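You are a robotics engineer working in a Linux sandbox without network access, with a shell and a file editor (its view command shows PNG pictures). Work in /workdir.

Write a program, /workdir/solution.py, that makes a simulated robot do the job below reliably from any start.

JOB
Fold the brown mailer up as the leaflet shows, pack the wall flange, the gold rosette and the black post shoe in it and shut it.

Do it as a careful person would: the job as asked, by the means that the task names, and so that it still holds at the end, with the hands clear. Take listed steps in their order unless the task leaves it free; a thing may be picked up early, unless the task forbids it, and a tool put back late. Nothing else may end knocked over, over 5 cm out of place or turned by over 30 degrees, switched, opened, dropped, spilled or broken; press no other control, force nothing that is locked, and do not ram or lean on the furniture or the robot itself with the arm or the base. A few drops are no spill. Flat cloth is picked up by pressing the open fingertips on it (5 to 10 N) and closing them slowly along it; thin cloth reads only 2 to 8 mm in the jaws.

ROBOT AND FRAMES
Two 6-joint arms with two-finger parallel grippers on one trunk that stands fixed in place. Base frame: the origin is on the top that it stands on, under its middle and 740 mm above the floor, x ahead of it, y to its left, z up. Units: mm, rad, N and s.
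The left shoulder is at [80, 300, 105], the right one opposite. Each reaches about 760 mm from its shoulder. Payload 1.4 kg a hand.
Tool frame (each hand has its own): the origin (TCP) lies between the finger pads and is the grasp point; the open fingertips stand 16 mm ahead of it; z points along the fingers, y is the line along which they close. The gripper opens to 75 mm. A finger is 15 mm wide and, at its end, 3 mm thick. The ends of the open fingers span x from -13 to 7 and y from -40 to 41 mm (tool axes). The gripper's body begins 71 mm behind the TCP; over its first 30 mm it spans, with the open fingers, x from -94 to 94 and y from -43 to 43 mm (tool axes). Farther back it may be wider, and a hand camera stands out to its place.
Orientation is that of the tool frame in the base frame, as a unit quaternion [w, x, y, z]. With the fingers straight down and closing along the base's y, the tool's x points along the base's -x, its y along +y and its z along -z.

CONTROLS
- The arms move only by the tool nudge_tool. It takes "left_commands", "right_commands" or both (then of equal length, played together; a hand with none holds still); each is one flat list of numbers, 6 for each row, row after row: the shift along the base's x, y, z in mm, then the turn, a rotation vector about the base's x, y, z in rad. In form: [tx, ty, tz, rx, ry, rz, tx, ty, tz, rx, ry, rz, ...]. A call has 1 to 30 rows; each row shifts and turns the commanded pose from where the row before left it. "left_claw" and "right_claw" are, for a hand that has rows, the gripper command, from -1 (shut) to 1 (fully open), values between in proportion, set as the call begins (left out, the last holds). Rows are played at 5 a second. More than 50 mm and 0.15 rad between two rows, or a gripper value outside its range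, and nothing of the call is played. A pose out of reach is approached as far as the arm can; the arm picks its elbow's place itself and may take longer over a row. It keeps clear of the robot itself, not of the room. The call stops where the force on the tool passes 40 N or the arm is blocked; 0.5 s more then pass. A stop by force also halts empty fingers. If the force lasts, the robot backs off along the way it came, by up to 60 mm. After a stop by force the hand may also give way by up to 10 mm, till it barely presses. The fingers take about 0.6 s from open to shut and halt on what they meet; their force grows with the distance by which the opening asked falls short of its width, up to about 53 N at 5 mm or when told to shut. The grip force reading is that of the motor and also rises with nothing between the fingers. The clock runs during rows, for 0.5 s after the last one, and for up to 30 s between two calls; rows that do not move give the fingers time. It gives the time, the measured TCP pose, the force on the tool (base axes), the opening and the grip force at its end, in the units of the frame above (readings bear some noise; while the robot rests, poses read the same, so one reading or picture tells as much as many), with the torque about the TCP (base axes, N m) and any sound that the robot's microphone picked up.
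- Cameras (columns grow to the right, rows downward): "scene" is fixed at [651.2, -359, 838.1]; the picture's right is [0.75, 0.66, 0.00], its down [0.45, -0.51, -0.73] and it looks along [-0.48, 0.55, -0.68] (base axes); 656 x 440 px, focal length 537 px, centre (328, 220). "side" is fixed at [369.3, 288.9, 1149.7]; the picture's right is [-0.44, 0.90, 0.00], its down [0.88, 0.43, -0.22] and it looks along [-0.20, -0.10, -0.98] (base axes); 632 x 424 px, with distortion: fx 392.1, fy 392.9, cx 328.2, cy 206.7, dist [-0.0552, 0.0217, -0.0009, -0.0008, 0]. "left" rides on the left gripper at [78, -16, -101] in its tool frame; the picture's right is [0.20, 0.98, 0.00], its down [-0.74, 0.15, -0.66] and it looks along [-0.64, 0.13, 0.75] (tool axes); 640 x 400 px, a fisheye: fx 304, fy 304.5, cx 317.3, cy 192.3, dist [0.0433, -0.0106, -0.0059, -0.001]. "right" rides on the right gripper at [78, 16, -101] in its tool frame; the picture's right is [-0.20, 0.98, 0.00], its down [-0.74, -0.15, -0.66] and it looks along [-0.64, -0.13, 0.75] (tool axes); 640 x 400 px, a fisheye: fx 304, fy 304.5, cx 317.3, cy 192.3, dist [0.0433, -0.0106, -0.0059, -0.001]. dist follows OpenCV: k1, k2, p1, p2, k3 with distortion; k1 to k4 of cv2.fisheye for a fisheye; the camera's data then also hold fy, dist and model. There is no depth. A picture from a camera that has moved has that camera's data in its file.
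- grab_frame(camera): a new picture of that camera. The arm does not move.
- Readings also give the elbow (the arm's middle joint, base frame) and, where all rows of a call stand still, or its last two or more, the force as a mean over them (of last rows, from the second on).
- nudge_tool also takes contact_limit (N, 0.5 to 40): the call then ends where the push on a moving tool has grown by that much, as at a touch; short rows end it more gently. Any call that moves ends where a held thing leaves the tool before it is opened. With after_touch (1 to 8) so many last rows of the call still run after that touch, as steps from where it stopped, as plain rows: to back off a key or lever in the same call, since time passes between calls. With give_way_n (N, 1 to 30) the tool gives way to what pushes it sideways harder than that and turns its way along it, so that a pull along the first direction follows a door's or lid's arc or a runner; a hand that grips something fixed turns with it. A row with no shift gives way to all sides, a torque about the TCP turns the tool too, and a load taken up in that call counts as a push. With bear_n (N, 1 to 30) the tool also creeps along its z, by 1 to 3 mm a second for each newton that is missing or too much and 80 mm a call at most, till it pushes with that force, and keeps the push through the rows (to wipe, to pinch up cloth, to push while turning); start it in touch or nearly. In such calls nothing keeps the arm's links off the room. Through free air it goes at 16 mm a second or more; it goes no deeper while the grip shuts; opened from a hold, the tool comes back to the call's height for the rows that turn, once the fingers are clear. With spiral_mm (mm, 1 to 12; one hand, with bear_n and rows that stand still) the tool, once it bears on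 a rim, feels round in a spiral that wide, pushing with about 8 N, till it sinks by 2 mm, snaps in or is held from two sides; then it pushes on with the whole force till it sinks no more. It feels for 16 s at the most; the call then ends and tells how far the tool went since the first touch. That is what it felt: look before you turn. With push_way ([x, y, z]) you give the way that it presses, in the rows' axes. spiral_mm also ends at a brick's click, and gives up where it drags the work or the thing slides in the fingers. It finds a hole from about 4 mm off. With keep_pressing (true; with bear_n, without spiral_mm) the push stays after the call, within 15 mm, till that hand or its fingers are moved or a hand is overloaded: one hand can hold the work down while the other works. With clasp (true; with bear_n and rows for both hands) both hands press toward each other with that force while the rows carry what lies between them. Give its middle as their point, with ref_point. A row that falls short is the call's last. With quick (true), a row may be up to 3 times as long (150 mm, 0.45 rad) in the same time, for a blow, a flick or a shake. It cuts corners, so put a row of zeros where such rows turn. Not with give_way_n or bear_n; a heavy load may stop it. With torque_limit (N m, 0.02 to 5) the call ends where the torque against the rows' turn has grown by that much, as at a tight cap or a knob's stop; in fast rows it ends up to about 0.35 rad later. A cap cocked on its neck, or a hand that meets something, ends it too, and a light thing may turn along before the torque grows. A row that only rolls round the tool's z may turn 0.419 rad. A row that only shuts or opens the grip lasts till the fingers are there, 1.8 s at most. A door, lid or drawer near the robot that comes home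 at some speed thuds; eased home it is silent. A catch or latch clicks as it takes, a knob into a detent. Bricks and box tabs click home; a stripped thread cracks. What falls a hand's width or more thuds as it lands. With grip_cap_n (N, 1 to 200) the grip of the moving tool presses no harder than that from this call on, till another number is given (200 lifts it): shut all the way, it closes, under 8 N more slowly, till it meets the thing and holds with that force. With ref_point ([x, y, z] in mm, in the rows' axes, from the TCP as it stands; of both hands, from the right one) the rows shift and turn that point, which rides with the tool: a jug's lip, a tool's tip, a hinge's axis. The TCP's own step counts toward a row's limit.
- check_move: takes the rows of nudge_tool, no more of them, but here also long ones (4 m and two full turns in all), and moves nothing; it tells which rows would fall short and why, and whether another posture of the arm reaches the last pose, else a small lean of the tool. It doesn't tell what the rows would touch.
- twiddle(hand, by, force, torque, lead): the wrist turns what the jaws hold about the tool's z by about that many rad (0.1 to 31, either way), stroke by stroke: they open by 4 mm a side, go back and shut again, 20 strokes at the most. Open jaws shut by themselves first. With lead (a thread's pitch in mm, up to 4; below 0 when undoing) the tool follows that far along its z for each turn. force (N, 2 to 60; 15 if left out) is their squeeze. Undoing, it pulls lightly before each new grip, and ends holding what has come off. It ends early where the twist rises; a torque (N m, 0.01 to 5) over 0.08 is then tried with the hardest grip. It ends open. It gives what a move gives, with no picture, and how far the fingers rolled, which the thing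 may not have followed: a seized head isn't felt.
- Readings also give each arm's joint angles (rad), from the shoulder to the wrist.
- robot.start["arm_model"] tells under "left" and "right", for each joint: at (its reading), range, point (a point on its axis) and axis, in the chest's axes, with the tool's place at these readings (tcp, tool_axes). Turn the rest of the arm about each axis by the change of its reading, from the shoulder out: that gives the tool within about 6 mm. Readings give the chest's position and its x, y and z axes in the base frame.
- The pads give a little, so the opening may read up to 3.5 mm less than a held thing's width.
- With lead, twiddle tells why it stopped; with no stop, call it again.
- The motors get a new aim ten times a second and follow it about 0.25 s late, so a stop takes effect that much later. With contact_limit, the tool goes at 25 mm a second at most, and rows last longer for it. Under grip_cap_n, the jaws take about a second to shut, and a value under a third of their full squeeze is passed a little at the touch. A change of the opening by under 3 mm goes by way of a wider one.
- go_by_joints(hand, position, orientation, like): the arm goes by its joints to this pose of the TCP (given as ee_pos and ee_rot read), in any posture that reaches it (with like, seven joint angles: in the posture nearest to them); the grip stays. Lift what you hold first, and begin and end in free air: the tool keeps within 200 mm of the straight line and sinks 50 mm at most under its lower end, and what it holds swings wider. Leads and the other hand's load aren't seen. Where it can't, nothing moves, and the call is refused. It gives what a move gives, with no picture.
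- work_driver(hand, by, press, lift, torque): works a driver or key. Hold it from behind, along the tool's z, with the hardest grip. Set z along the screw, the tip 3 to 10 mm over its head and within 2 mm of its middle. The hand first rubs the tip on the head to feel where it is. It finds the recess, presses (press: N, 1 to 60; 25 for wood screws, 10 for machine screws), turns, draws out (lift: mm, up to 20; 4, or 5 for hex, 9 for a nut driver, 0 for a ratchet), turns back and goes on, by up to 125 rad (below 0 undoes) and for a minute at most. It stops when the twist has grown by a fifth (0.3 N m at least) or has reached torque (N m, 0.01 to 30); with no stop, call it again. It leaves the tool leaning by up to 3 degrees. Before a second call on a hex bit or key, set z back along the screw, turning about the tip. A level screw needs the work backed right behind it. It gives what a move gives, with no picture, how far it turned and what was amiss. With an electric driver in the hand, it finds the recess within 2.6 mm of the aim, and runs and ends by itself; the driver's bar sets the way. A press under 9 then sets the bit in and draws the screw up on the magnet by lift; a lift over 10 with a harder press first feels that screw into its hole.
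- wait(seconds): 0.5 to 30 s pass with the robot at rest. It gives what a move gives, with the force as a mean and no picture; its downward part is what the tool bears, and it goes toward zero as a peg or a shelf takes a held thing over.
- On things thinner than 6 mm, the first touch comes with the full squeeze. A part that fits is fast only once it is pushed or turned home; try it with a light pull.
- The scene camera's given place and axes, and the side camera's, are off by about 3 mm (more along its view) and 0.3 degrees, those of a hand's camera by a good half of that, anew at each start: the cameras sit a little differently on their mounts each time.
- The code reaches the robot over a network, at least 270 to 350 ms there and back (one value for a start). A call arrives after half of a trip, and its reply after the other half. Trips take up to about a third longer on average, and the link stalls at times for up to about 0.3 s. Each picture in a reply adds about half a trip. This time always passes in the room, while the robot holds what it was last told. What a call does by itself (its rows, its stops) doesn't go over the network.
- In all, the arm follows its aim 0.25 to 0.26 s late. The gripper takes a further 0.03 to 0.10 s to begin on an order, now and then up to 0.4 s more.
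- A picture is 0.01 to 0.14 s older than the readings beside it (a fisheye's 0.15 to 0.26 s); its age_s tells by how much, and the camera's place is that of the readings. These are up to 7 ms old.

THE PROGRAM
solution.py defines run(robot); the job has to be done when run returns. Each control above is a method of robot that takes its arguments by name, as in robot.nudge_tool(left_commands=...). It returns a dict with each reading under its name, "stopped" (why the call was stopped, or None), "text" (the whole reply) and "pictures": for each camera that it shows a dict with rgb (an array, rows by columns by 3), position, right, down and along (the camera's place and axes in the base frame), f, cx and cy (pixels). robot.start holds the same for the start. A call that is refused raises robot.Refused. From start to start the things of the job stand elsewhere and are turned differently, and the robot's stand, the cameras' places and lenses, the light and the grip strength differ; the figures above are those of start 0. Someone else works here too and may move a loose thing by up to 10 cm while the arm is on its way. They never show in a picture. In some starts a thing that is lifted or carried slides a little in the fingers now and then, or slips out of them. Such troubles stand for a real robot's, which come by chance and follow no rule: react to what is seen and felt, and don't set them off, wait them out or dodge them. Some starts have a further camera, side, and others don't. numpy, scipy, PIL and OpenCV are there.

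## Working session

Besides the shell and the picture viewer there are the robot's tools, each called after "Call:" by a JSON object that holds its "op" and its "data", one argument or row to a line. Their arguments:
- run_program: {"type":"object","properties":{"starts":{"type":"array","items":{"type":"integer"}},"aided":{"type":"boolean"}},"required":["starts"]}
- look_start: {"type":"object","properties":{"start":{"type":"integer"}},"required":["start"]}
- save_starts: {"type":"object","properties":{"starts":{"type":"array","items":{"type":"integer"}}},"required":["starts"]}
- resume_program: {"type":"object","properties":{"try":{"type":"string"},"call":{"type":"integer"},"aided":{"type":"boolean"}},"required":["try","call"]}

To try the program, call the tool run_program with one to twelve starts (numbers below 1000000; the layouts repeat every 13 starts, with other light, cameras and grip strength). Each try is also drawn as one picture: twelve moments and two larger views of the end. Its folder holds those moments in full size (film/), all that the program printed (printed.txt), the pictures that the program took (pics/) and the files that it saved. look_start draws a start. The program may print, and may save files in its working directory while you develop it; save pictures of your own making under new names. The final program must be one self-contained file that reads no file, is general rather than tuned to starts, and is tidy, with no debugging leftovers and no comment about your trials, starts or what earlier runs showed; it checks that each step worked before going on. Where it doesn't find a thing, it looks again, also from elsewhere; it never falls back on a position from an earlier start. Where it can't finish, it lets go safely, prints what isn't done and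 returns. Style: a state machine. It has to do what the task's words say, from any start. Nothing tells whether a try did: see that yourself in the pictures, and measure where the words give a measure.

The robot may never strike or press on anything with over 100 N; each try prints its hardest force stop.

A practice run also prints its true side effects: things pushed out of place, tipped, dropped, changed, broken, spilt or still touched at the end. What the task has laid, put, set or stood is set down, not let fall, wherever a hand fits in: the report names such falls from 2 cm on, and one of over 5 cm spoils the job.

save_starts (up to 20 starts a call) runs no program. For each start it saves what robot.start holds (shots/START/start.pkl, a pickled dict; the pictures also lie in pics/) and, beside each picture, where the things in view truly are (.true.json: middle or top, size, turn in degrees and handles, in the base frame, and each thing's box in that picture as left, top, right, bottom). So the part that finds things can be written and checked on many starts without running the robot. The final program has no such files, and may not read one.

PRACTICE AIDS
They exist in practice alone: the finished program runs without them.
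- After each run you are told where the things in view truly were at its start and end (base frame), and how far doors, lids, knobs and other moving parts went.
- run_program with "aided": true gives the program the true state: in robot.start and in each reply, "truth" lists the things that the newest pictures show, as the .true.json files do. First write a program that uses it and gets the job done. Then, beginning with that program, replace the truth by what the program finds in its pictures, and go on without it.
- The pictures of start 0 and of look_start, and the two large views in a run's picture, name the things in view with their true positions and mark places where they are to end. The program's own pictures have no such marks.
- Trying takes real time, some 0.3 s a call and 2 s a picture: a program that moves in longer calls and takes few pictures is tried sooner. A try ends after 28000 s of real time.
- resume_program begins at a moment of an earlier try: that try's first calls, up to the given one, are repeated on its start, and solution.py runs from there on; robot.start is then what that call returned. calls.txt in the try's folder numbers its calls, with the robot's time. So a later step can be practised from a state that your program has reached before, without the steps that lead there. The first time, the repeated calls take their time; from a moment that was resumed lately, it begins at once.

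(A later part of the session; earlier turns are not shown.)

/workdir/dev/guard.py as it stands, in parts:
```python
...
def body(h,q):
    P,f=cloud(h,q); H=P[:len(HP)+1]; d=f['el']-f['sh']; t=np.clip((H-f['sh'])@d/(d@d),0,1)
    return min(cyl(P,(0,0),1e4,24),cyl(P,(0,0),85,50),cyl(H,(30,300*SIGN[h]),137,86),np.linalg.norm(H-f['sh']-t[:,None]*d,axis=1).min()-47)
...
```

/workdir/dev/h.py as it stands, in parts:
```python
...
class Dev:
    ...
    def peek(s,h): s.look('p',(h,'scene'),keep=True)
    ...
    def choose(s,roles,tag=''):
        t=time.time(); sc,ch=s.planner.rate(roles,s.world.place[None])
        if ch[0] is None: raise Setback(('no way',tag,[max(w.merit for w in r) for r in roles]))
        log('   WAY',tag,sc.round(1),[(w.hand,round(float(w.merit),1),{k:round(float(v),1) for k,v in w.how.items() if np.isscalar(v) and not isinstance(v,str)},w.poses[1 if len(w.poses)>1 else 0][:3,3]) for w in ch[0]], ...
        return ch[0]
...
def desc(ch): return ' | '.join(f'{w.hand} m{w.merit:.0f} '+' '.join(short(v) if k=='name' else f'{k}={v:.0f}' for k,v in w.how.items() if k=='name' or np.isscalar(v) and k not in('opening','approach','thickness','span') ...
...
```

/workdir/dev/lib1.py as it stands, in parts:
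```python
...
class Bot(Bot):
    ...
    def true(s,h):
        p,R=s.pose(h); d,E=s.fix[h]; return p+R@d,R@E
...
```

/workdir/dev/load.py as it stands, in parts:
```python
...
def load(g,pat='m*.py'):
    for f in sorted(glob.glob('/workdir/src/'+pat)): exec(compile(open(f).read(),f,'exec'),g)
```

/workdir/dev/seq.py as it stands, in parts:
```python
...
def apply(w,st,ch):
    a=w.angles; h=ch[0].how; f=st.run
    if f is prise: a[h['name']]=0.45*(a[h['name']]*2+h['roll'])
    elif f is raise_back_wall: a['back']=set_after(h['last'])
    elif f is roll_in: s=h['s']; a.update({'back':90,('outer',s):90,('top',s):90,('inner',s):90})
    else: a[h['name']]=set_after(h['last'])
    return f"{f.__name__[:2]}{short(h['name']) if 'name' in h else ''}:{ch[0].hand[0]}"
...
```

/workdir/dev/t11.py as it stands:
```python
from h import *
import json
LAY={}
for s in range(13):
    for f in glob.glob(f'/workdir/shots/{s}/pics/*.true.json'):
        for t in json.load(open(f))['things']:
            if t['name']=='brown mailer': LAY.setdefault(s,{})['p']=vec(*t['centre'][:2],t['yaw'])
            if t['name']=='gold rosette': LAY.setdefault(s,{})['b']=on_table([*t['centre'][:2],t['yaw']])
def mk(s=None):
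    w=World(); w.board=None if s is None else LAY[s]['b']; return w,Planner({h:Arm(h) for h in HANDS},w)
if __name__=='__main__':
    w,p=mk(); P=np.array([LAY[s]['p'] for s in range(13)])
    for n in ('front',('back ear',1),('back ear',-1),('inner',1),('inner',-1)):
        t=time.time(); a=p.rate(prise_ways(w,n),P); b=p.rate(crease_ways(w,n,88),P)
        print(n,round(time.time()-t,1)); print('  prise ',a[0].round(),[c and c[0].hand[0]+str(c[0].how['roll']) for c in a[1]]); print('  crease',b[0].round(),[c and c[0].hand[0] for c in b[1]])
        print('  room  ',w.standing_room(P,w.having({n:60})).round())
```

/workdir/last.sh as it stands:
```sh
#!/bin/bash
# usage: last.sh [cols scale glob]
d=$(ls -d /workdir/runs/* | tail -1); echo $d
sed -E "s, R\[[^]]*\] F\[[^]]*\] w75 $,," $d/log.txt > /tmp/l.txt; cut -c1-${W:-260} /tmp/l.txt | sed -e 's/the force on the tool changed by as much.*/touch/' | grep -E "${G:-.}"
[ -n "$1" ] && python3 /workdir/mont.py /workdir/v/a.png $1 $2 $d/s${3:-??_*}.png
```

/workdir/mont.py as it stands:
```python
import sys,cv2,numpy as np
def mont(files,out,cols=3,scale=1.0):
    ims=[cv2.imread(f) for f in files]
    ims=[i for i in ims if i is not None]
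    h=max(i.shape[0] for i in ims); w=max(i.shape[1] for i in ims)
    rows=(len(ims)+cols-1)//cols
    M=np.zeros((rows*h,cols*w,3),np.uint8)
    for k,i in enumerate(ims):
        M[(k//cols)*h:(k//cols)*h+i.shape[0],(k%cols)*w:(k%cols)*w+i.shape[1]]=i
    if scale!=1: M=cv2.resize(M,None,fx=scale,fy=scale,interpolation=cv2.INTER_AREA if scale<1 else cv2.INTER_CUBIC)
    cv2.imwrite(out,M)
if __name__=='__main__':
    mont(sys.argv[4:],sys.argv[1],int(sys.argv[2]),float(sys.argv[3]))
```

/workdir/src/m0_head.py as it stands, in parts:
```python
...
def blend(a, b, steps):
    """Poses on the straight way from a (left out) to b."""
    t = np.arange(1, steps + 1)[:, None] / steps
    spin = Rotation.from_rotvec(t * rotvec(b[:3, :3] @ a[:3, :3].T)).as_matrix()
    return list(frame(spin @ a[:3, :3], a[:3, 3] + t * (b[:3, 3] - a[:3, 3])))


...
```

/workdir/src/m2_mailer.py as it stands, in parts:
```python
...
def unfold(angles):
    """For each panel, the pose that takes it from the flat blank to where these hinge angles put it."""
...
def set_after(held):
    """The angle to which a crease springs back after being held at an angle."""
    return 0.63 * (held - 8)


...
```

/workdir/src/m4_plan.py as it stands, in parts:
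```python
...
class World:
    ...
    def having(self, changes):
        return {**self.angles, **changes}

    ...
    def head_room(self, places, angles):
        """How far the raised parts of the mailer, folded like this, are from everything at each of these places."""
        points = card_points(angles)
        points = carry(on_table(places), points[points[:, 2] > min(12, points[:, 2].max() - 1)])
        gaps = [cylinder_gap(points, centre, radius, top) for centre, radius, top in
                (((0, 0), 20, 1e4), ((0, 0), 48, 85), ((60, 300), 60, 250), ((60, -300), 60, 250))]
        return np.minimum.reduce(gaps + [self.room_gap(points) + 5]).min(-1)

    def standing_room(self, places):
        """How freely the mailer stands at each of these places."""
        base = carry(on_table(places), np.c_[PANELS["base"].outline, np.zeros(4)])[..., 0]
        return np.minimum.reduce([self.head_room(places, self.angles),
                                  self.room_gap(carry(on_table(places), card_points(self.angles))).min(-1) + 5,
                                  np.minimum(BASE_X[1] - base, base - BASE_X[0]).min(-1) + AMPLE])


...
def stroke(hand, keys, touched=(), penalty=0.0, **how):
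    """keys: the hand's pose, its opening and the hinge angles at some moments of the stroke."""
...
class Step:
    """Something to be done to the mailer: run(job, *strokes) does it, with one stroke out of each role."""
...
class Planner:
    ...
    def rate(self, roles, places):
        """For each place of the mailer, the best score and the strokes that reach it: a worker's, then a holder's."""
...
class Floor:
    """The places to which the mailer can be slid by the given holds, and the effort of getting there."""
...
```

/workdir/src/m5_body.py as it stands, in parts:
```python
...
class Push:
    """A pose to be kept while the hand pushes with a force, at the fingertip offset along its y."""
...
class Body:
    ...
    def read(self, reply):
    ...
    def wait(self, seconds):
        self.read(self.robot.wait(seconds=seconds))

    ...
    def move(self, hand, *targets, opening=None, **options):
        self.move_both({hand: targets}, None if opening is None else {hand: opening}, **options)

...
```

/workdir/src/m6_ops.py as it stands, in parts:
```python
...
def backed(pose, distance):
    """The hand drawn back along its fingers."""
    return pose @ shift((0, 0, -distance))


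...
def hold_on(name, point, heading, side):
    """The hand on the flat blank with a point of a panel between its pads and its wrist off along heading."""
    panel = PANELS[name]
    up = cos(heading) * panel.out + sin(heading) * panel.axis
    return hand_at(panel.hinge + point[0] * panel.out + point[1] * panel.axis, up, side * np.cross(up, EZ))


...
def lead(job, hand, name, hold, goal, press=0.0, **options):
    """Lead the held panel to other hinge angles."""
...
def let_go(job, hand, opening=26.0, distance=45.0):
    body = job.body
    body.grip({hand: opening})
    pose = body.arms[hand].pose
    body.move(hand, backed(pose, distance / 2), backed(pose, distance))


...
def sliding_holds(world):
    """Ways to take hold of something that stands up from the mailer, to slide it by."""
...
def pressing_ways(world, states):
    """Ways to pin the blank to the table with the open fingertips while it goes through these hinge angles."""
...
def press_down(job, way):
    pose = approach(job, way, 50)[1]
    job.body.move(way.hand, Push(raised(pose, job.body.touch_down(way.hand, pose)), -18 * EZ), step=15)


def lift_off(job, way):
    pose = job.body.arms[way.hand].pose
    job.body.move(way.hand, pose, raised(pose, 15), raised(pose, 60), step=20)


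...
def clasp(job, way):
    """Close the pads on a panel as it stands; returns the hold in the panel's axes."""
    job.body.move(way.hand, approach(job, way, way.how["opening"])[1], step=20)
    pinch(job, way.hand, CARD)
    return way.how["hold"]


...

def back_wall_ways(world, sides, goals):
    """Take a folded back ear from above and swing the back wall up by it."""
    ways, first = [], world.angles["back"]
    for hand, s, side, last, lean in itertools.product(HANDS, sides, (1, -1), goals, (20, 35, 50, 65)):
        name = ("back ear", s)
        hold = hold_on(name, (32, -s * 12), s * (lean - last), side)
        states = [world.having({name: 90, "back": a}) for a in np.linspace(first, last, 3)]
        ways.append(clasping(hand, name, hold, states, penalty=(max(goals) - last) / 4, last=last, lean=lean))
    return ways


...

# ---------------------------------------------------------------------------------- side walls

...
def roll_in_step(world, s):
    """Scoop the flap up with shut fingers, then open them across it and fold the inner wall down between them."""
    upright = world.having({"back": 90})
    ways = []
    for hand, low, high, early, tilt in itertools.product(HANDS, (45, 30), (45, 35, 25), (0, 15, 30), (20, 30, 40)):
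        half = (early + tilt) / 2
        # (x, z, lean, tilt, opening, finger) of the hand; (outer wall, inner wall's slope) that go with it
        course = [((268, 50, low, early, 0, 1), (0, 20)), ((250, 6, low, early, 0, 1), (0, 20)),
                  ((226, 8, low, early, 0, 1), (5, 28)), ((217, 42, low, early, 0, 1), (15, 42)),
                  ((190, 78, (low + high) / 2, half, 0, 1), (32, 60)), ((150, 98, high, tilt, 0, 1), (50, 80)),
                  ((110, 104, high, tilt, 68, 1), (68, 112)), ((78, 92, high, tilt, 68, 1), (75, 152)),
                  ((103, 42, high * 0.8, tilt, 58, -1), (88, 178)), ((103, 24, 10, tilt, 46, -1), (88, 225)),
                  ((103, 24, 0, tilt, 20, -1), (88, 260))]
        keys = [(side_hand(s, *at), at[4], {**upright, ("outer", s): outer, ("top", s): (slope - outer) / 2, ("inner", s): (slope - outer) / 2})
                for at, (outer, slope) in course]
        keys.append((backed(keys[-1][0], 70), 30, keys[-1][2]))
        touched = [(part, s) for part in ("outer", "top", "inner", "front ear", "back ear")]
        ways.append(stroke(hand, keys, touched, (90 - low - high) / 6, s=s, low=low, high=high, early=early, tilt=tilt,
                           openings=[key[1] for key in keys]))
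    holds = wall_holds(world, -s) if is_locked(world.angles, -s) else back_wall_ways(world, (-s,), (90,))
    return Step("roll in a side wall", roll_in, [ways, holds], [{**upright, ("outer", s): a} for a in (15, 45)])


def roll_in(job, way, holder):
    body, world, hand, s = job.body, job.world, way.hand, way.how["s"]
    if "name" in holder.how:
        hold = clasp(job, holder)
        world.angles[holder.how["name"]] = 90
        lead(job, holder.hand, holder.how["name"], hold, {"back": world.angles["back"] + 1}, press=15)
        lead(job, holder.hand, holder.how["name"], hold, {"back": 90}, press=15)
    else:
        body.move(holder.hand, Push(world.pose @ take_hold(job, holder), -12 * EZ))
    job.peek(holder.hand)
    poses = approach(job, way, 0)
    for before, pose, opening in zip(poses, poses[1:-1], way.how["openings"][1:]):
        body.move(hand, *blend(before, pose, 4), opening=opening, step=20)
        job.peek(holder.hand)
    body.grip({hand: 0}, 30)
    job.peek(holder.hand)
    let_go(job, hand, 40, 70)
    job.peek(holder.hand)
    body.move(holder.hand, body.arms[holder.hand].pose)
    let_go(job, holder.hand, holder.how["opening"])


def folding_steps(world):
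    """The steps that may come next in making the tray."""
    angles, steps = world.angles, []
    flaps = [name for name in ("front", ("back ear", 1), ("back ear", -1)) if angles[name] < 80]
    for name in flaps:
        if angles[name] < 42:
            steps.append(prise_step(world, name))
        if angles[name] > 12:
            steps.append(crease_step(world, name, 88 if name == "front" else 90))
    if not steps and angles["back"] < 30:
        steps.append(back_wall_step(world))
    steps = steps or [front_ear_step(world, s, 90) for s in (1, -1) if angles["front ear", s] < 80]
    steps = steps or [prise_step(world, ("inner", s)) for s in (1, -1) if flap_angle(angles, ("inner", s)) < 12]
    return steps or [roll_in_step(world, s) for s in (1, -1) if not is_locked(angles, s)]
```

View /workdir/v/a.png

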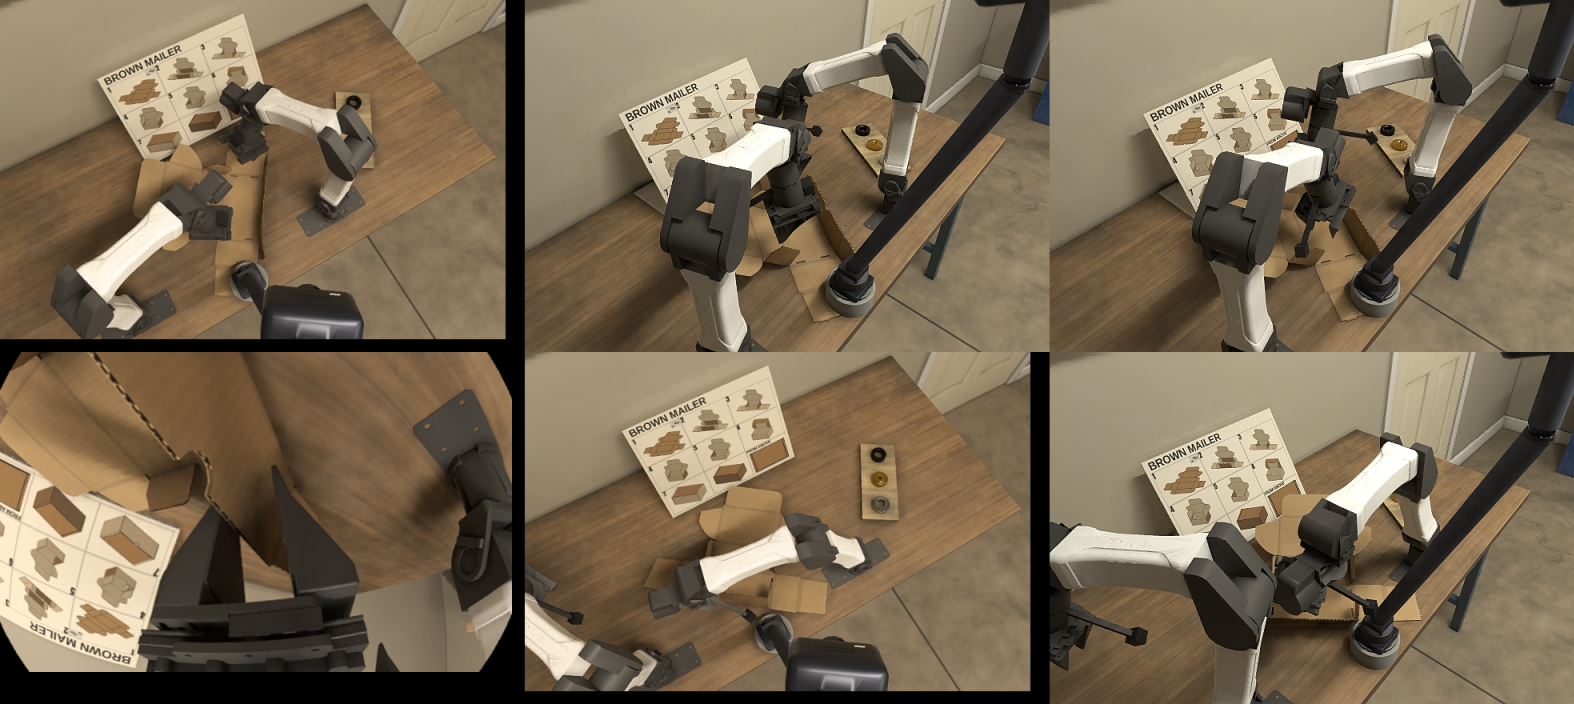

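```bash
cd /workdir; python3 - <<'E'
s=open('src/m6_ops.py').read()
old=s[s.index('def back_wall_ways('):s.index('# ---------------------------------------------------------------------------------- side walls')]
new='''def back_wall_ways(world, sides, last, slips, press):
    """Take a folded back ear from above and swing the back wall up by it; the ear may turn a little between the pads."""
    ways, first = [], world.angles["back"]
    for hand, s, side, lean, slip in itertools.product(HANDS, sides, (1, -1), (5, 20, 35, 50), slips):
        name, keys = ("back ear", s), []
        for part in np.linspace(0, 1, 5):
            angles = world.having({name: 90, "back": first + part * (last - first)})
            hold = backed(hold_on(name, (33, -s * 3), s * (lean - last + slip * (1 - part)), side), -12)
            keys.append((unfold(angles)[name] @ hold, CARD, angles))
        keys[:1] = [(backed(keys[0][0], away), 24, keys[0][2]) for away in (50, 0)]
        ways.append(stroke(hand, keys, (name,), slip / 6, press=[0, 0] + [press] * 4, name=name, hold=hold,
                           opening=24.0, last=last, lean=lean, slip=slip))
    return ways


def back_wall_step(world):
    sweep = [world.having({"back": a}) for a in (8, 30, 92)]
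    roles = [back_wall_ways(world, (1, -1), 93, (0, 20, 40), 2), pressing_ways(world, sweep[1:])]
    return Step("raise the back wall", raise_back_wall, roles, sweep)


def swing_back_wall(job, way):
    clasp(job, way)
    poses, force = job.world.pose @ way.poses, -way.how["press"][-1] * EZ
    job.body.move(way.hand, *[Push(pose, force) for a, b in zip(poses[1:], poses[2:]) for pose in blend(a, b, 3)])
    job.world.angles.update({way.how["name"]: 90, "back": way.how["last"]})


def raise_back_wall(job, way, holder):
    """The mailer would tip over backwards if the wall were left much lower than this leaves it."""
    press_down(job, holder)
    swing_back_wall(job, way)
    job.body.wait(8)
    job.peek(holder.hand)
    lead(job, way.hand, way.how["name"], way.how["hold"], {"back": 47})
    let_go(job, way.hand)
    lift_off(job, holder)


'''
s=s.replace(old,new)
s=s.replace('back_wall_ways(world, (-s,), (90,))','back_wall_ways(world, (-s,), 91, (0,), 15)')
s=s.replace('''        hold = clasp(job, holder)
        world.angles[holder.how["name"]] = 90
        lead(job, holder.hand, holder.how["name"], hold, {"back": world.angles["back"] + 1}, press=15)
        lead(job, holder.hand, holder.how["name"], hold, {"back": 90}, press=15)
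''','''        swing_back_wall(job, holder)
''')
s=s.replace('''    flaps = [name for name in ("front", ("back ear", 1), ("back ear", -1)) if angles[name] < 80]''','''    flaps = [name for name in ("front", ("back ear", 1), ("back ear", -1)) if angles[name] < 78 and angles["back"] < 20]''').replace('88 if name == "front" else 90','93 if name == "front" else 91')
open('src/m6_ops.py','w').write(s)
s=open('dev/seq.py').read().replace("a['back']=set_after(h['last'])","a['back']=46"); open('dev/seq.py','w').write(s)
E
cd /tmp; python3 - <<'E'
import sys; sys.path.insert(0,'/workdir/dev')
from t11 import *
w,p=mk(12); w.place=vec(196,-80,-33); w.angles.update({'front':83,('back ear',1):88,('back ear',-1):86})
st=back_wall_step(w)
for x in st.roles[0][:24]: print(x.how['lean'],x.how['slip'],round(x.merit),end=' | ')
F=Floor(p,sliding_holds(w)); cells=np.argwhere((F.effort<1e5)&(F.room>5)); at=tuple(cells.T); P=F.grid[at]
room=np.min([w.head_room(P,a) for a in st.sweep],0); P=P[room>3]
for roles in (st.roles[:1],st.roles):
    sc,ch=p.rate(roles,P); print(len(P),(sc>8).sum(),(sc>15).sum())
    for i in np.argsort(-sc)[:5]: print(P[i],round(sc[i]),desc(ch[i]))
print(p.choose([st],w.place[None],np.zeros(1))[0])
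E
```

```text
5 0 -103 | 5 20 -56 | 5 40 -27 | 20 0 -67 | 20 20 -18 | 20 40 -19 | 35 0 -23 | 35 20 -16 | 35 40 -10 | 50 0 21 | 50 20 18 | 50 40 14 | 5 0 -137 | 5 20 -53 | 5 40 -12 | 20 0 -73 | 20 20 -17 | 20 40 -20 | 35 0 -6 | 35 20 -9 | 35 40 -13 | 50 0 -12 | 50 20 -18 | 50 40 -19 | 112 93 81
[160. 184. 195.] 17 left m14 LBe last=93 lean=50 slip=40 [-95.  88.  23.]
[196. 217. 207.] 17 left m14 LBe last=93 lean=50 slip=40 [-95.  88.  23.]
[178. 184. 195.] 17 left m14 LBe last=93 lean=50 slip=40 [-95.  88.  23.]
[ 178. -179.   -9.] 17 right m14 RBe last=93 lean=50 slip=40 [95. 88. 23.]
[ 178. -179.  -21.] 17 right m14 RBe last=93 lean=50 slip=40 [95. 88. 23.]
112 0 0Traceback (most recent call last):
  File "<stdin>", line 10, in <module>
  File "/workdir/dev/h.py", line 75, in desc
    def desc(ch): return ' | '.join(f'{w.hand} m{w.merit:.0f} '+' '.join(short(v) if k=='name' else f'{k}={v:.0f}' for k,v in w.how.items() if k=='name' or np.isscalar(v) and k not in('opening','approach','thickness','span'))+f' {w.poses[1][:3,3].round()}' for w in ch)
                                                                                                                                                                                                                                                                          ^^
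TypeError: 'NoneType' object is not iterable
```

```bash
cd /workdir; python3 - <<'E'
s=open('src/m6_ops.py').read()
s=s.replace('''    roles = [back_wall_ways(world, (1, -1), 93, (0, 20, 40), 2), pressing_ways(world, sweep[1:])]
    return Step("raise the back wall", raise_back_wall, roles, sweep)''','''    return Step("raise the back wall", raise_back_wall, [back_wall_ways(world, (1, -1), 93, (0, 15, 30), 14)], sweep)''')
s=s.replace('def raise_back_wall(job, way, holder):','def raise_back_wall(job, way):').replace('''    press_down(job, holder)
    swing_back_wall(job, way)
    job.body.wait(8)
    job.peek(holder.hand)
    lead(job, way.hand, way.how["name"], way.how["hold"], {"back": 47})
    let_go(job, way.hand)
    lift_off(job, holder)
''','''    swing_back_wall(job, way)
    job.body.wait(8)
    job.peek(way.hand)
    lead(job, way.hand, way.how["name"], way.how["hold"], {"back": 47}, press=2)
    let_go(job, way.hand)
''').replace('(5, 20, 35, 50), slips)','(44, 52, 60), slips)').replace('slip / 6, press=','slip / 4, press=')
open('src/m6_ops.py','w').write(s)
E
```

```text
(no output)
```

Call:
{"op": "resume_program", "data": {
  "try": "040_start12",
  "call": 191,
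  "aided": true
}}

```text
start 12: the program ran to its end; ended at 1130 s after 327 calls; force stops 0; side effects: fittings box left front ear is still touched; picture: runs/042_start12/film.png
truly, at the start (base frame, mm): brown mailer middle [132.0, -75.0, 2.0], turned -97.0 degrees; wall flange middle [171.0, -455.0, 24.0], turned -122.0 degrees; brown mailer inside top [136.0, -76.0, 3.0], turned -97.0 degrees; gold rosette middle [243.0, -500.0, 24.0], turned -122.0 degrees; black post shoe middle [315.0, -545.0, 23.0], turned -122.0 degrees; order board middle [243.0, -500.0, 8.0], turned -122.0 degrees; brown mailer left lid wing middle [326.0, 16.0, 2.0], turned to 0.0 degrees (shut 90.0, open 0.0); brown mailer left inner wall middle [157.0, 134.0, 2.0], turned to 0.0 degrees (shut 90.0, open 0.0); brown mailer left back ear middle [236.0, 33.0, 2.0], turned to 0.0 degrees (shut 90.0, open 0.0); brown mailer left wall top middle [152.0, 96.0, 2.0], turned to 0.0 degrees (shut 90.0, open 0.0); brown mailer left outer wall middle [148.0, 58.0, 2.0], turned to -0.0 degrees (shut 90.0, open 0.0); brown mailer right inner wall middle [108.0, -285.0, 2.0], turned to 0.0 degrees (shut 90.0, open 0.0); brown mailer right wall top middle [112.0, -247.0, 2.0], turned to 0.0 degrees (shut 90.0, open 0.0); brown mailer lid middle [314.0, -97.0, 2.0], turned to -0.0 degrees (shut 90.0, open 0.0); brown mailer tuck flap middle [400.0, -107.0, 2.0], turned to -0.0 degrees (shut 90.0, open 0.0); leaflet middle [540.0, -106.0, 133.0], turned -89.0 degrees
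truly, at the end (base frame, mm): brown mailer middle [183.0, -182.0, 12.0], turned -25.0 degrees; wall flange middle [171.0, -455.0, 24.0], turned -122.0 degrees; brown mailer inside top [185.0, -178.0, 13.0], turned -25.0 degrees; gold rosette middle [243.0, -500.0, 24.0], turned -122.0 degrees; black post shoe middle [315.0, -545.0, 23.0], turned -122.0 degrees; brown mailer right back ear middle [306.0, -147.0, 33.0], turned to 88.1 degrees (shut 90.0, open 0.0); brown mailer right outer wall middle [304.0, -239.0, 13.0], turned to 0.5 degrees (shut 90.0, open 0.0); brown mailer right front ear middle [269.0, -281.0, 57.0], turned to -4.7 degrees (shut 90.0, open 0.0); brown mailer right wall top middle [339.0, -256.0, 13.0], turned to -0.4 degrees (shut 90.0, open 0.0); brown mailer back wall middle [222.0, -100.0, 9.0], turned to 22.2 degrees (shut 90.0, open 0.0); brown mailer right lid wing middle [362.0, -69.0, 27.0], turned to 0.4 degrees (shut 90.0, open 0.0); brown mailer front wall middle [162.0, -228.0, 58.0], turned to 86.8 degrees (shut 90.0, open 0.0); brown mailer right inner wall middle [374.0, -272.0, 13.0], turned to -0.4 degrees (shut 90.0, open 0.0); brown mailer lid middle [260.0, -20.0, 27.0], turned to 0.2 degrees (shut 90.0, open 0.0); brown mailer left back ear middle [132.0, -64.0, 33.0], turned to 85.3 degrees (shut 90.0, open 0.0); brown mailer tuck flap middle [297.0, 57.0, 44.0], turned to 0.2 degrees (shut 90.0, open 0.0)
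truly, parts that move: brown mailer left lid wing turns from 90 (shut) to 0 (open) degrees: 0 at the start, 0 to 1.3 on the way, 1 at the end; brown mailer left inner wall turns from 90 (shut) to 0 (open) degrees: 0 at the start, 0 to 0.4 on the way, 0.4 at the end; brown mailer left back ear turns from 90 (shut) to 0 (open) degrees: 0 at the start, 0 to 85.6 on the way, 85.3 at the end; brown mailer left wall top turns from 90 (shut) to 0 (open) degrees: 0 at the start, 0 to 0.5 on the way, 0.5 at the end; brown mailer left outer wall turns from 90 (shut) to 0 (open) degrees: -0 at the start, -0 to 1.7 on the way, 0.8 at the end; brown mailer right inner wall turns from 90 (shut) to 0 (open) degrees: 0 at the start, -0.5 to 0.2 on the way, -0.4 at the end; brown mailer right wall top turns from 90 (shut) to 0 (open) degrees: 0 at the start, -0.8 to 0.4 on the way, -0.4 at the end; brown mailer lid turns from 90 (shut) to 0 (open) degrees: -0 at the start, -0.5 to 2.1 on the way, 0.2 at the end
```

```bash
cd /workdir; G='WAY|REFU|MOVE|leg|SETBACK|STOP|SOUND|STATE [0-9]+ (f|p|moved)|stopped' W=300 ./last.sh
```

```text
/workdir/runs/042_start12
   MOVE raise the back wall here -inf to [ 160. -179.  -21.] 13.6 3s
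   leg right front 4 [196. -80. -33.] [ 160. -179.  -21.]
   STATE 14 moved [ 172. -163.  -26.] tilt 0  front=79 RBe=88 LFe=-16 LBe=86
   WAY raise the back wall 10.4 right m9 RBe last=93 lean=52 slip=30 [95. 87. 23.]
   STATE 24 p [ 158. -190.  -30.] tilt 0  front=114 back=30 RBe=88 LFe=-16? LBe=86
   STATE 30 f [ 165. -175.  -29.] tilt 3  front=87 back=3 RBe=86 LFe=-16? LBe=86
   WAY raise the back wall 12.1 right m11 RBe last=93 lean=52 slip=30 [95. 86. 24.]
   STATE 41 p [ 160. -185.  -33.] tilt 0  front=102 back=45 RBe=88 LFe=-16? LBe=86
   STATE 47 f [ 163. -181.  -34.] tilt 3  front=87 back=8 RBe=88 LFe=-16? LBe=86
   MOVE raise the back wall here -inf to [ 163. -181.  -22.] 11.4 1s
   leg right front 2 [ 163. -181.  -34.] [ 163. -181.  -22.]
   STATE 58 moved [ 169. -172.  -26.] tilt 9  front=78 back=9 RFe=1 RBe=88 LFe=-16 LBe=86
   MOVE fold the front here -inf to [187. -73. -26.] 17.3 1s
   leg right front 4 [ 169. -172.  -26.] [187. -73. -26.]
   STATE 69 moved [186. -74. -27.] tilt 9  front=73 back=10 RBe=88 LFe=-16 LBe=86
   WAY fold the front 18.7 left m15 front first=99 last=156 [-45. -74.  42.]
   STATE 85 f [187. -74. -26.] tilt 11  front=82 back=12 RFe=-4 RBe=88 LFe=-16 LBe=86
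   WAY raise the back wall 16.0 right m14 RBe last=93 lean=52 slip=30 [95. 82. 28.]
   STATE 96 p [201. -70. -24.] tilt 0  front=83 back=56 RFe=-4 RBe=89 LFe=-16? LBe=86
   STATE 102 f [195. -88. -24.] tilt 15  front=83 back=21 RFe=-4 RBe=88 LFe=-16? LBe=86
   WAY raise the back wall 14.6 right m19 RBe last=93 lean=52 slip=15 [95. 74. 32.]
   STATE 112 p [195. -91. -24.] tilt 0  front=83 back=61 RFe=-4 RBe=89 LFe=-16? LBe=86
   STATE 118 f [ 190. -102.  -24.] tilt 17  front=83 back=28 RFe=-4 RBe=88 LFe=-16? LBe=86
   WAY raise the back wall 21.4 right m19 RBe last=93 lean=52 slip=15 [95. 70. 34.]
   STATE 128 p [ 190. -105.  -24.] tilt 0  front=83 back=62 RFe=-4 RBe=89 LFe=-16? LBe=86
   STATE 134 f [ 190. -110.  -24.] tilt 19  front=83 back=28 RFe=-4 RBe=88 LFe=-16? LBe=86
   WAY raise the back wall 21.4 right m19 RBe last=93 lean=52 slip=15 [95. 70. 34.]
   STATE 144 p [ 190. -113.  -24.] tilt 0  front=83 back=61 RFe=-4 RBe=89 LFe=-16? LBe=85
   STATE 150 f [ 191. -114.  -24.] tilt 20  front=83 back=28 RFe=-4 RBe=88 LFe=-16? LBe=85
   WAY raise the back wall 21.4 right m19 RBe last=93 lean=52 slip=15 [95. 70. 34.]
   STATE 160 p [ 190. -118.  -24.] tilt 0  front=83 back=60 RFe=-4 RBe=89 LFe=-16? LBe=85
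   STATE 166 f [ 191. -121.  -24.] tilt 22  front=83 back=28 RFe=-4 RBe=88 LFe=-16? LBe=85
   WAY raise the back wall 21.4 right m19 RBe last=93 lean=52 slip=15 [95. 70. 34.]
   STATE 176 p [ 190. -125.  -24.] tilt 0  front=83 back=58 RFe=-4 RBe=89 LFe=-16? LBe=85
   STATE 182 f [ 191. -126.  -24.] tilt 24  front=83 back=28 RFe=-4 RBe=88 LFe=-16? LBe=85
   WAY raise the back wall 21.4 right m19 RBe last=93 lean=52 slip=15 [95. 70. 34.]
   STATE 192 p [ 189. -130.  -25.] tilt 0  front=83 back=56 RFe=-4 RBe=89 LFe=-16? LBe=85
   STATE 198 f [ 191. -130.  -24.] tilt 26  front=83 back=28 RFe=-4 RBe=88 LFe=-16? LBe=85
   WAY raise the back wall 21.4 right m19 RBe last=93 lean=52 slip=15 [95. 70. 34.]
   STATE 208 p [ 190. -137.  -24.] tilt 0  front=83 back=52 RFe=-5 RBe=89 LFe=-16? LBe=85
   STATE 214 f [ 188. -138.  -24.] tilt 29  front=83 back=29 RFe=-5 RBe=88 LFe=-16? LBe=85
   WAY raise the back wall 20.9 right m18 RBe last=93 lean=52 slip=15 [95. 69. 34.]
   STATE 224 p [ 186. -143.  -25.] tilt 0  front=83 back=51 RFe=-5 RBe=88 LFe=-16? LBe=85
   STATE 230 f [ 188. -145.  -24.] tilt 29  front=83 back=29 RFe=-5 RBe=88 LFe=-16? LBe=85
   WAY raise the back wall 21.0 right m18 RBe last=93 lean=52 slip=15 [95. 69. 34.]
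   STATE 240 p [ 186. -154.  -24.] tilt 0  front=83 back=52 RFe=-5 RBe=89 LFe=-16? LBe=85
   STATE 246 f [ 185. -153.  -24.] tilt 29  front=83 back=29 RFe=-5 RBe=88 LFe=-15 LBe=85
   WAY raise the back wall 21.0 right m18 RBe last=93 lean=52 slip=15 [95. 69. 34.]
   STATE 257 p [ 183. -162.  -24.] tilt 0  front=83 back=51 RFe=-5 RBe=89 LFe=-15? LBe=85
   STATE 263 f [ 185. -161.  -24.] tilt 30  front=83 back=29 RFe=-5 RBe=88 LFe=-15 LBe=85
   WAY raise the back wall 20.9 right m18 RBe last=93 lean=52 slip=15 [95. 69. 34.]
   STATE 273 p [ 183. -169.  -24.] tilt 0  front=83 back=51 RFe=-5 RBe=90 LFe=-15? LBe=85
   STATE 279 f [ 186. -167.  -24.] tilt 30  front=83 back=30 RFe=-5 RBe=88 LFe=-15 LBe=85
   WAY raise the back wall 21.1 right m18 RBe last=93 lean=52 slip=15 [95. 69. 34.]
   STATE 289 p [ 185. -175.  -24.] tilt 0  front=87 back=56 RFe=-5 RBe=89 LFe=-15? LBe=85
   STATE 295 f [ 187. -170.  -24.] tilt 30  front=86 back=30 RFe=-5 RBe=88 LFe=-14 LBe=85
   WAY raise the back wall 18.0 right m16 RBe last=93 lean=52 slip=15 [95. 69. 34.]
   STATE 305 p [ 185. -177.  -25.] tilt 0  front=89 back=50 RFe=-5 RBe=89 LFe=-14? LBe=85
   STATE 311 f [ 184. -180.  -24.] tilt 25  front=86 back=25 RFe=-5 RBe=88 LFe=-13 LBe=85
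   WAY raise the back wall 17.3 right m15 RBe last=93 lean=52 slip=15 [95. 72. 33.]
   STATE 321 p [ 182. -181.  -27.] tilt 0  front=90 back=56 RFe=-5 RBe=87 LFe=-13? LBe=85
   STATE 327 f [ 183. -182.  -25.] tilt 11  front=87 back=22 RFe=-5 RBe=88 LFe=-13? LBe=85
```

```bash
cd /tmp; python3 - <<'E'
import json,glob,pickle
for s in range(13):
    L=None
    for f in glob.glob(f'/workdir/shots/{s}/pics/*.true.json'):
        for t in json.load(open(f))['things']:
            if t['name']=='leaflet': L=t
    st=pickle.load(open(f'/workdir/shots/{s}/start.pkl','rb'))
    print(s,L and (L['centre'],L['yaw']),list(st['pictures']),st['pictures']['scene']['position'].round() if hasattr(st['pictures']['scene']['position'],'round') else st['pictures']['scene']['position'])
E
cd /workdir; python3 mont.py v/a.png 3 0.8 shots/8/pics/*scene.png shots/11/pics/*scene.png shots/7/pics/*scene.png shots/9/pics/*scene.png shots/3/pics/*scene.png shots/5/pics/*scene.png
```

```text
0 None ['scene', 'right', 'left', 'side'] [ 651. -359.  838.]
1 None ['scene', 'right', 'left', 'side'] [ 311. -456.  940.]
2 None ['scene', 'right', 'left', 'side'] [ 924. 1534. 1039.]
3 None ['scene', 'right', 'left', 'side'] [ 399. -414.  942.]
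4 None ['scene', 'right', 'left', 'side'] [ 620. 1290.  850.]
5 None ['scene', 'right', 'left', 'side'] [ 653. -396.  802.]
6 None ['scene', 'right', 'left', 'side'] [536. 919. 804.]
7 ([532.0, -117.0, 133.0], -90.0) ['scene', 'right', 'left', 'side'] [-846.  933. 1062.]
8 ([538.0, 112.0, 133.0], -87.0) ['scene', 'right', 'left', 'side'] [-1251. -1824.  1535.]
9 None ['scene', 'right', 'left', 'side'] [ 702. -460.  695.]
10 None ['scene', 'right', 'left', 'side'] [ 537. -346.  915.]
11 ([540.0, 131.0, 133.0], -89.0) ['scene', 'right', 'left', 'side'] [-299. -529.  741.]
12 ([540.0, -106.0, 133.0], -89.0) ['scene', 'right', 'left', 'side'] [-243.  499.  760.]
```

View /workdir/v/a.png

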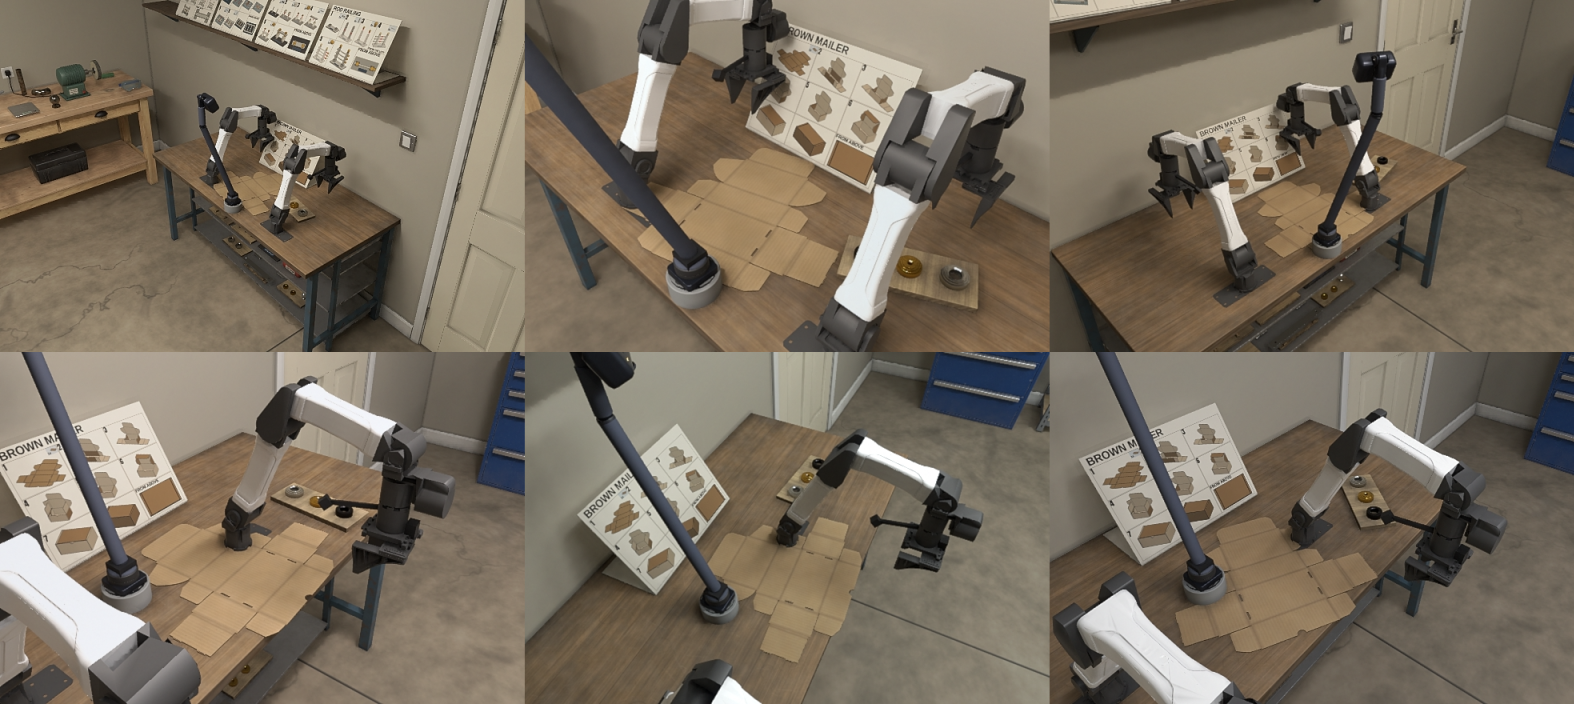

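```bash
cd /workdir; sed -i 's/hold_on(name, (33, -s \* 3), s \* (lean - last + slip \* (1 - part)), side), -12)/hold_on(name, (42, -s * 3), s * (lean - last + slip * (1 - part)), side), -10)/' src/m6_ops.py; cd /tmp; cat > /workdir/dev/t14.py <<'E'
from t11 import *
w,p=mk(12); w.angles.update({'front':83,('back ear',1):88,('back ear',-1):86})
P=np.array([(x,y,a) for x in range(110,271,20) for y in range(-330,331,30) for a in range(-180,180,10)],float)
sweep=[w.having({'back':a}) for a in (8,30,92)]
room=np.min([w.head_room(P,a) for a in sweep]+[w.standing_room(P)],0); P=P[room>4]; print(len(P))
for slip in (0,10,20):
    ways=back_wall_ways(w,(1,-1),93,(slip,),12); print(slip,[(x.how['lean'],round(x.merit)) for x in ways[:6]])
    sc,ch=p.rate([ways],P); print((sc>5).sum(),(sc>10).sum(),(sc>15).sum())
    for i in np.argsort(-sc)[:6]:
        if ch[i]: print('  ',P[i],round(sc[i]),desc(ch[i]))
E
python3 /workdir/dev/t14.py
```

```text
202
0 [(44, 21), (52, 13), (60, -14), (44, -9), (52, -7), (60, -33)]
0 0 0
10 [(44, 19), (52, 10), (60, -17), (44, -11), (52, -10), (60, -35)]
0 0 0
   [ 130. -120. -110.] 1 right m10 LBe last=93 lean=52 slip=10 [-95.  84.  35.]
   [130. 120. -70.] 1 left m10 RBe last=93 lean=52 slip=10 [95. 84. 35.]
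   [130.  90. -70.] 1 left m10 RBe last=93 lean=52 slip=10 [95. 84. 35.]
   [ 130.  -90. -110.] 1 right m10 LBe last=93 lean=52 slip=10 [-95.  84.  35.]
   [ 130.  -90. -120.] 0 right m19 LBe last=93 lean=44 slip=10 [-95.  83.  36.]
   [130.  90. -60.] 0 left m19 RBe last=93 lean=44 slip=10 [95. 83. 36.]
20 [(44, 16), (52, 8), (60, -19), (44, -14), (52, -12), (60, -38)]
13 6 0
   [ 130.  -30. -100.] 12 right m16 RBe last=93 lean=44 slip=20 [95. 84. 35.]
   [130.  30. -80.] 12 left m16 LBe last=93 lean=44 slip=20 [-95.  84.  35.]
   [ 110.  -90. -110.] 12 right m16 LBe last=93 lean=44 slip=20 [-95.  84.  35.]
   [110.  90. -70.] 12 left m16 RBe last=93 lean=44 slip=20 [95. 84. 35.]
   [ 110.  -60. -110.] 11 right m16 LBe last=93 lean=44 slip=20 [-95.  84.  35.]
   [110.  60. -70.] 11 left m16 RBe last=93 lean=44 slip=20 [95. 84. 35.]
```

```bash
cd /workdir; awk '/^(8[6-9]|9[0-9]|10[0-9]|110) /' runs/042_start12/log.txt | cut -c1-130; python3 mont.py v/a.png 2 1 runs/042_start12/s095_*.png runs/042_start12/s096_*.png runs/042_start12/s100_*.png runs/042_start12/s101_*.png
```

```text
86 L (-112,528,151.8)(-91,513,151.9) up(-0.24,-0.33,0.91) F(1,1,1) w25.8 
87 R (82,82,78.7)(107,82,78.8) up(-0.00,-0.01,1.00) F(1,-2,-2) w24.3 
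90 R (83,83,30.8)(107,83,30.8) up(-0.00,-0.00,1.00) F(-1,-2,0) w24.3 
91 R (94,83,29.6)(96,83,29.6) up(-0.00,-0.00,1.00) F(-1,-0,-0) w2.4 
92 R (94,82,29.6)(96,82,29.6) up(-0.00,-0.00,1.00) F(0,-1,-0) w1.7 
93 R (93,40,34.5)(95,40,34.5) up(0.01,-0.81,0.59) F(-1,4,14) w1.9 
97 R (95,57,32.7)(97,57,32.7) up(0.00,-0.11,0.99) F(-1,-2,-2) w2.3 
98 R (83,58,32.7)(109,58,32.7) up(-0.00,-0.11,0.99) F(-1,-0,-0) w25.8 
99 R (83,53,73.0)(109,53,73.0) up(0.00,-0.10,1.00) F(-0,-1,-1) w25.8 
103 R (85,78,83.0)(108,78,83.2) up(-0.01,0.08,1.00) F(0,1,1) w23.7 
106 R (84,74,35.3)(108,74,35.4) up(-0.00,0.09,1.00) F(1,2,1) w23.7 
107 R (94,73,33.5)(97,73,33.5) up(0.00,0.09,1.00) F(-1,-1,1) w2.5 
108 R (94,73,33.5)(97,73,33.5) up(0.00,0.09,1.00) F(-1,-0,1) w2.5 
109 R (93,34,30.0)(96,34,30.0) up(0.00,-0.79,0.61) F(1,0,15) w2.6 
```

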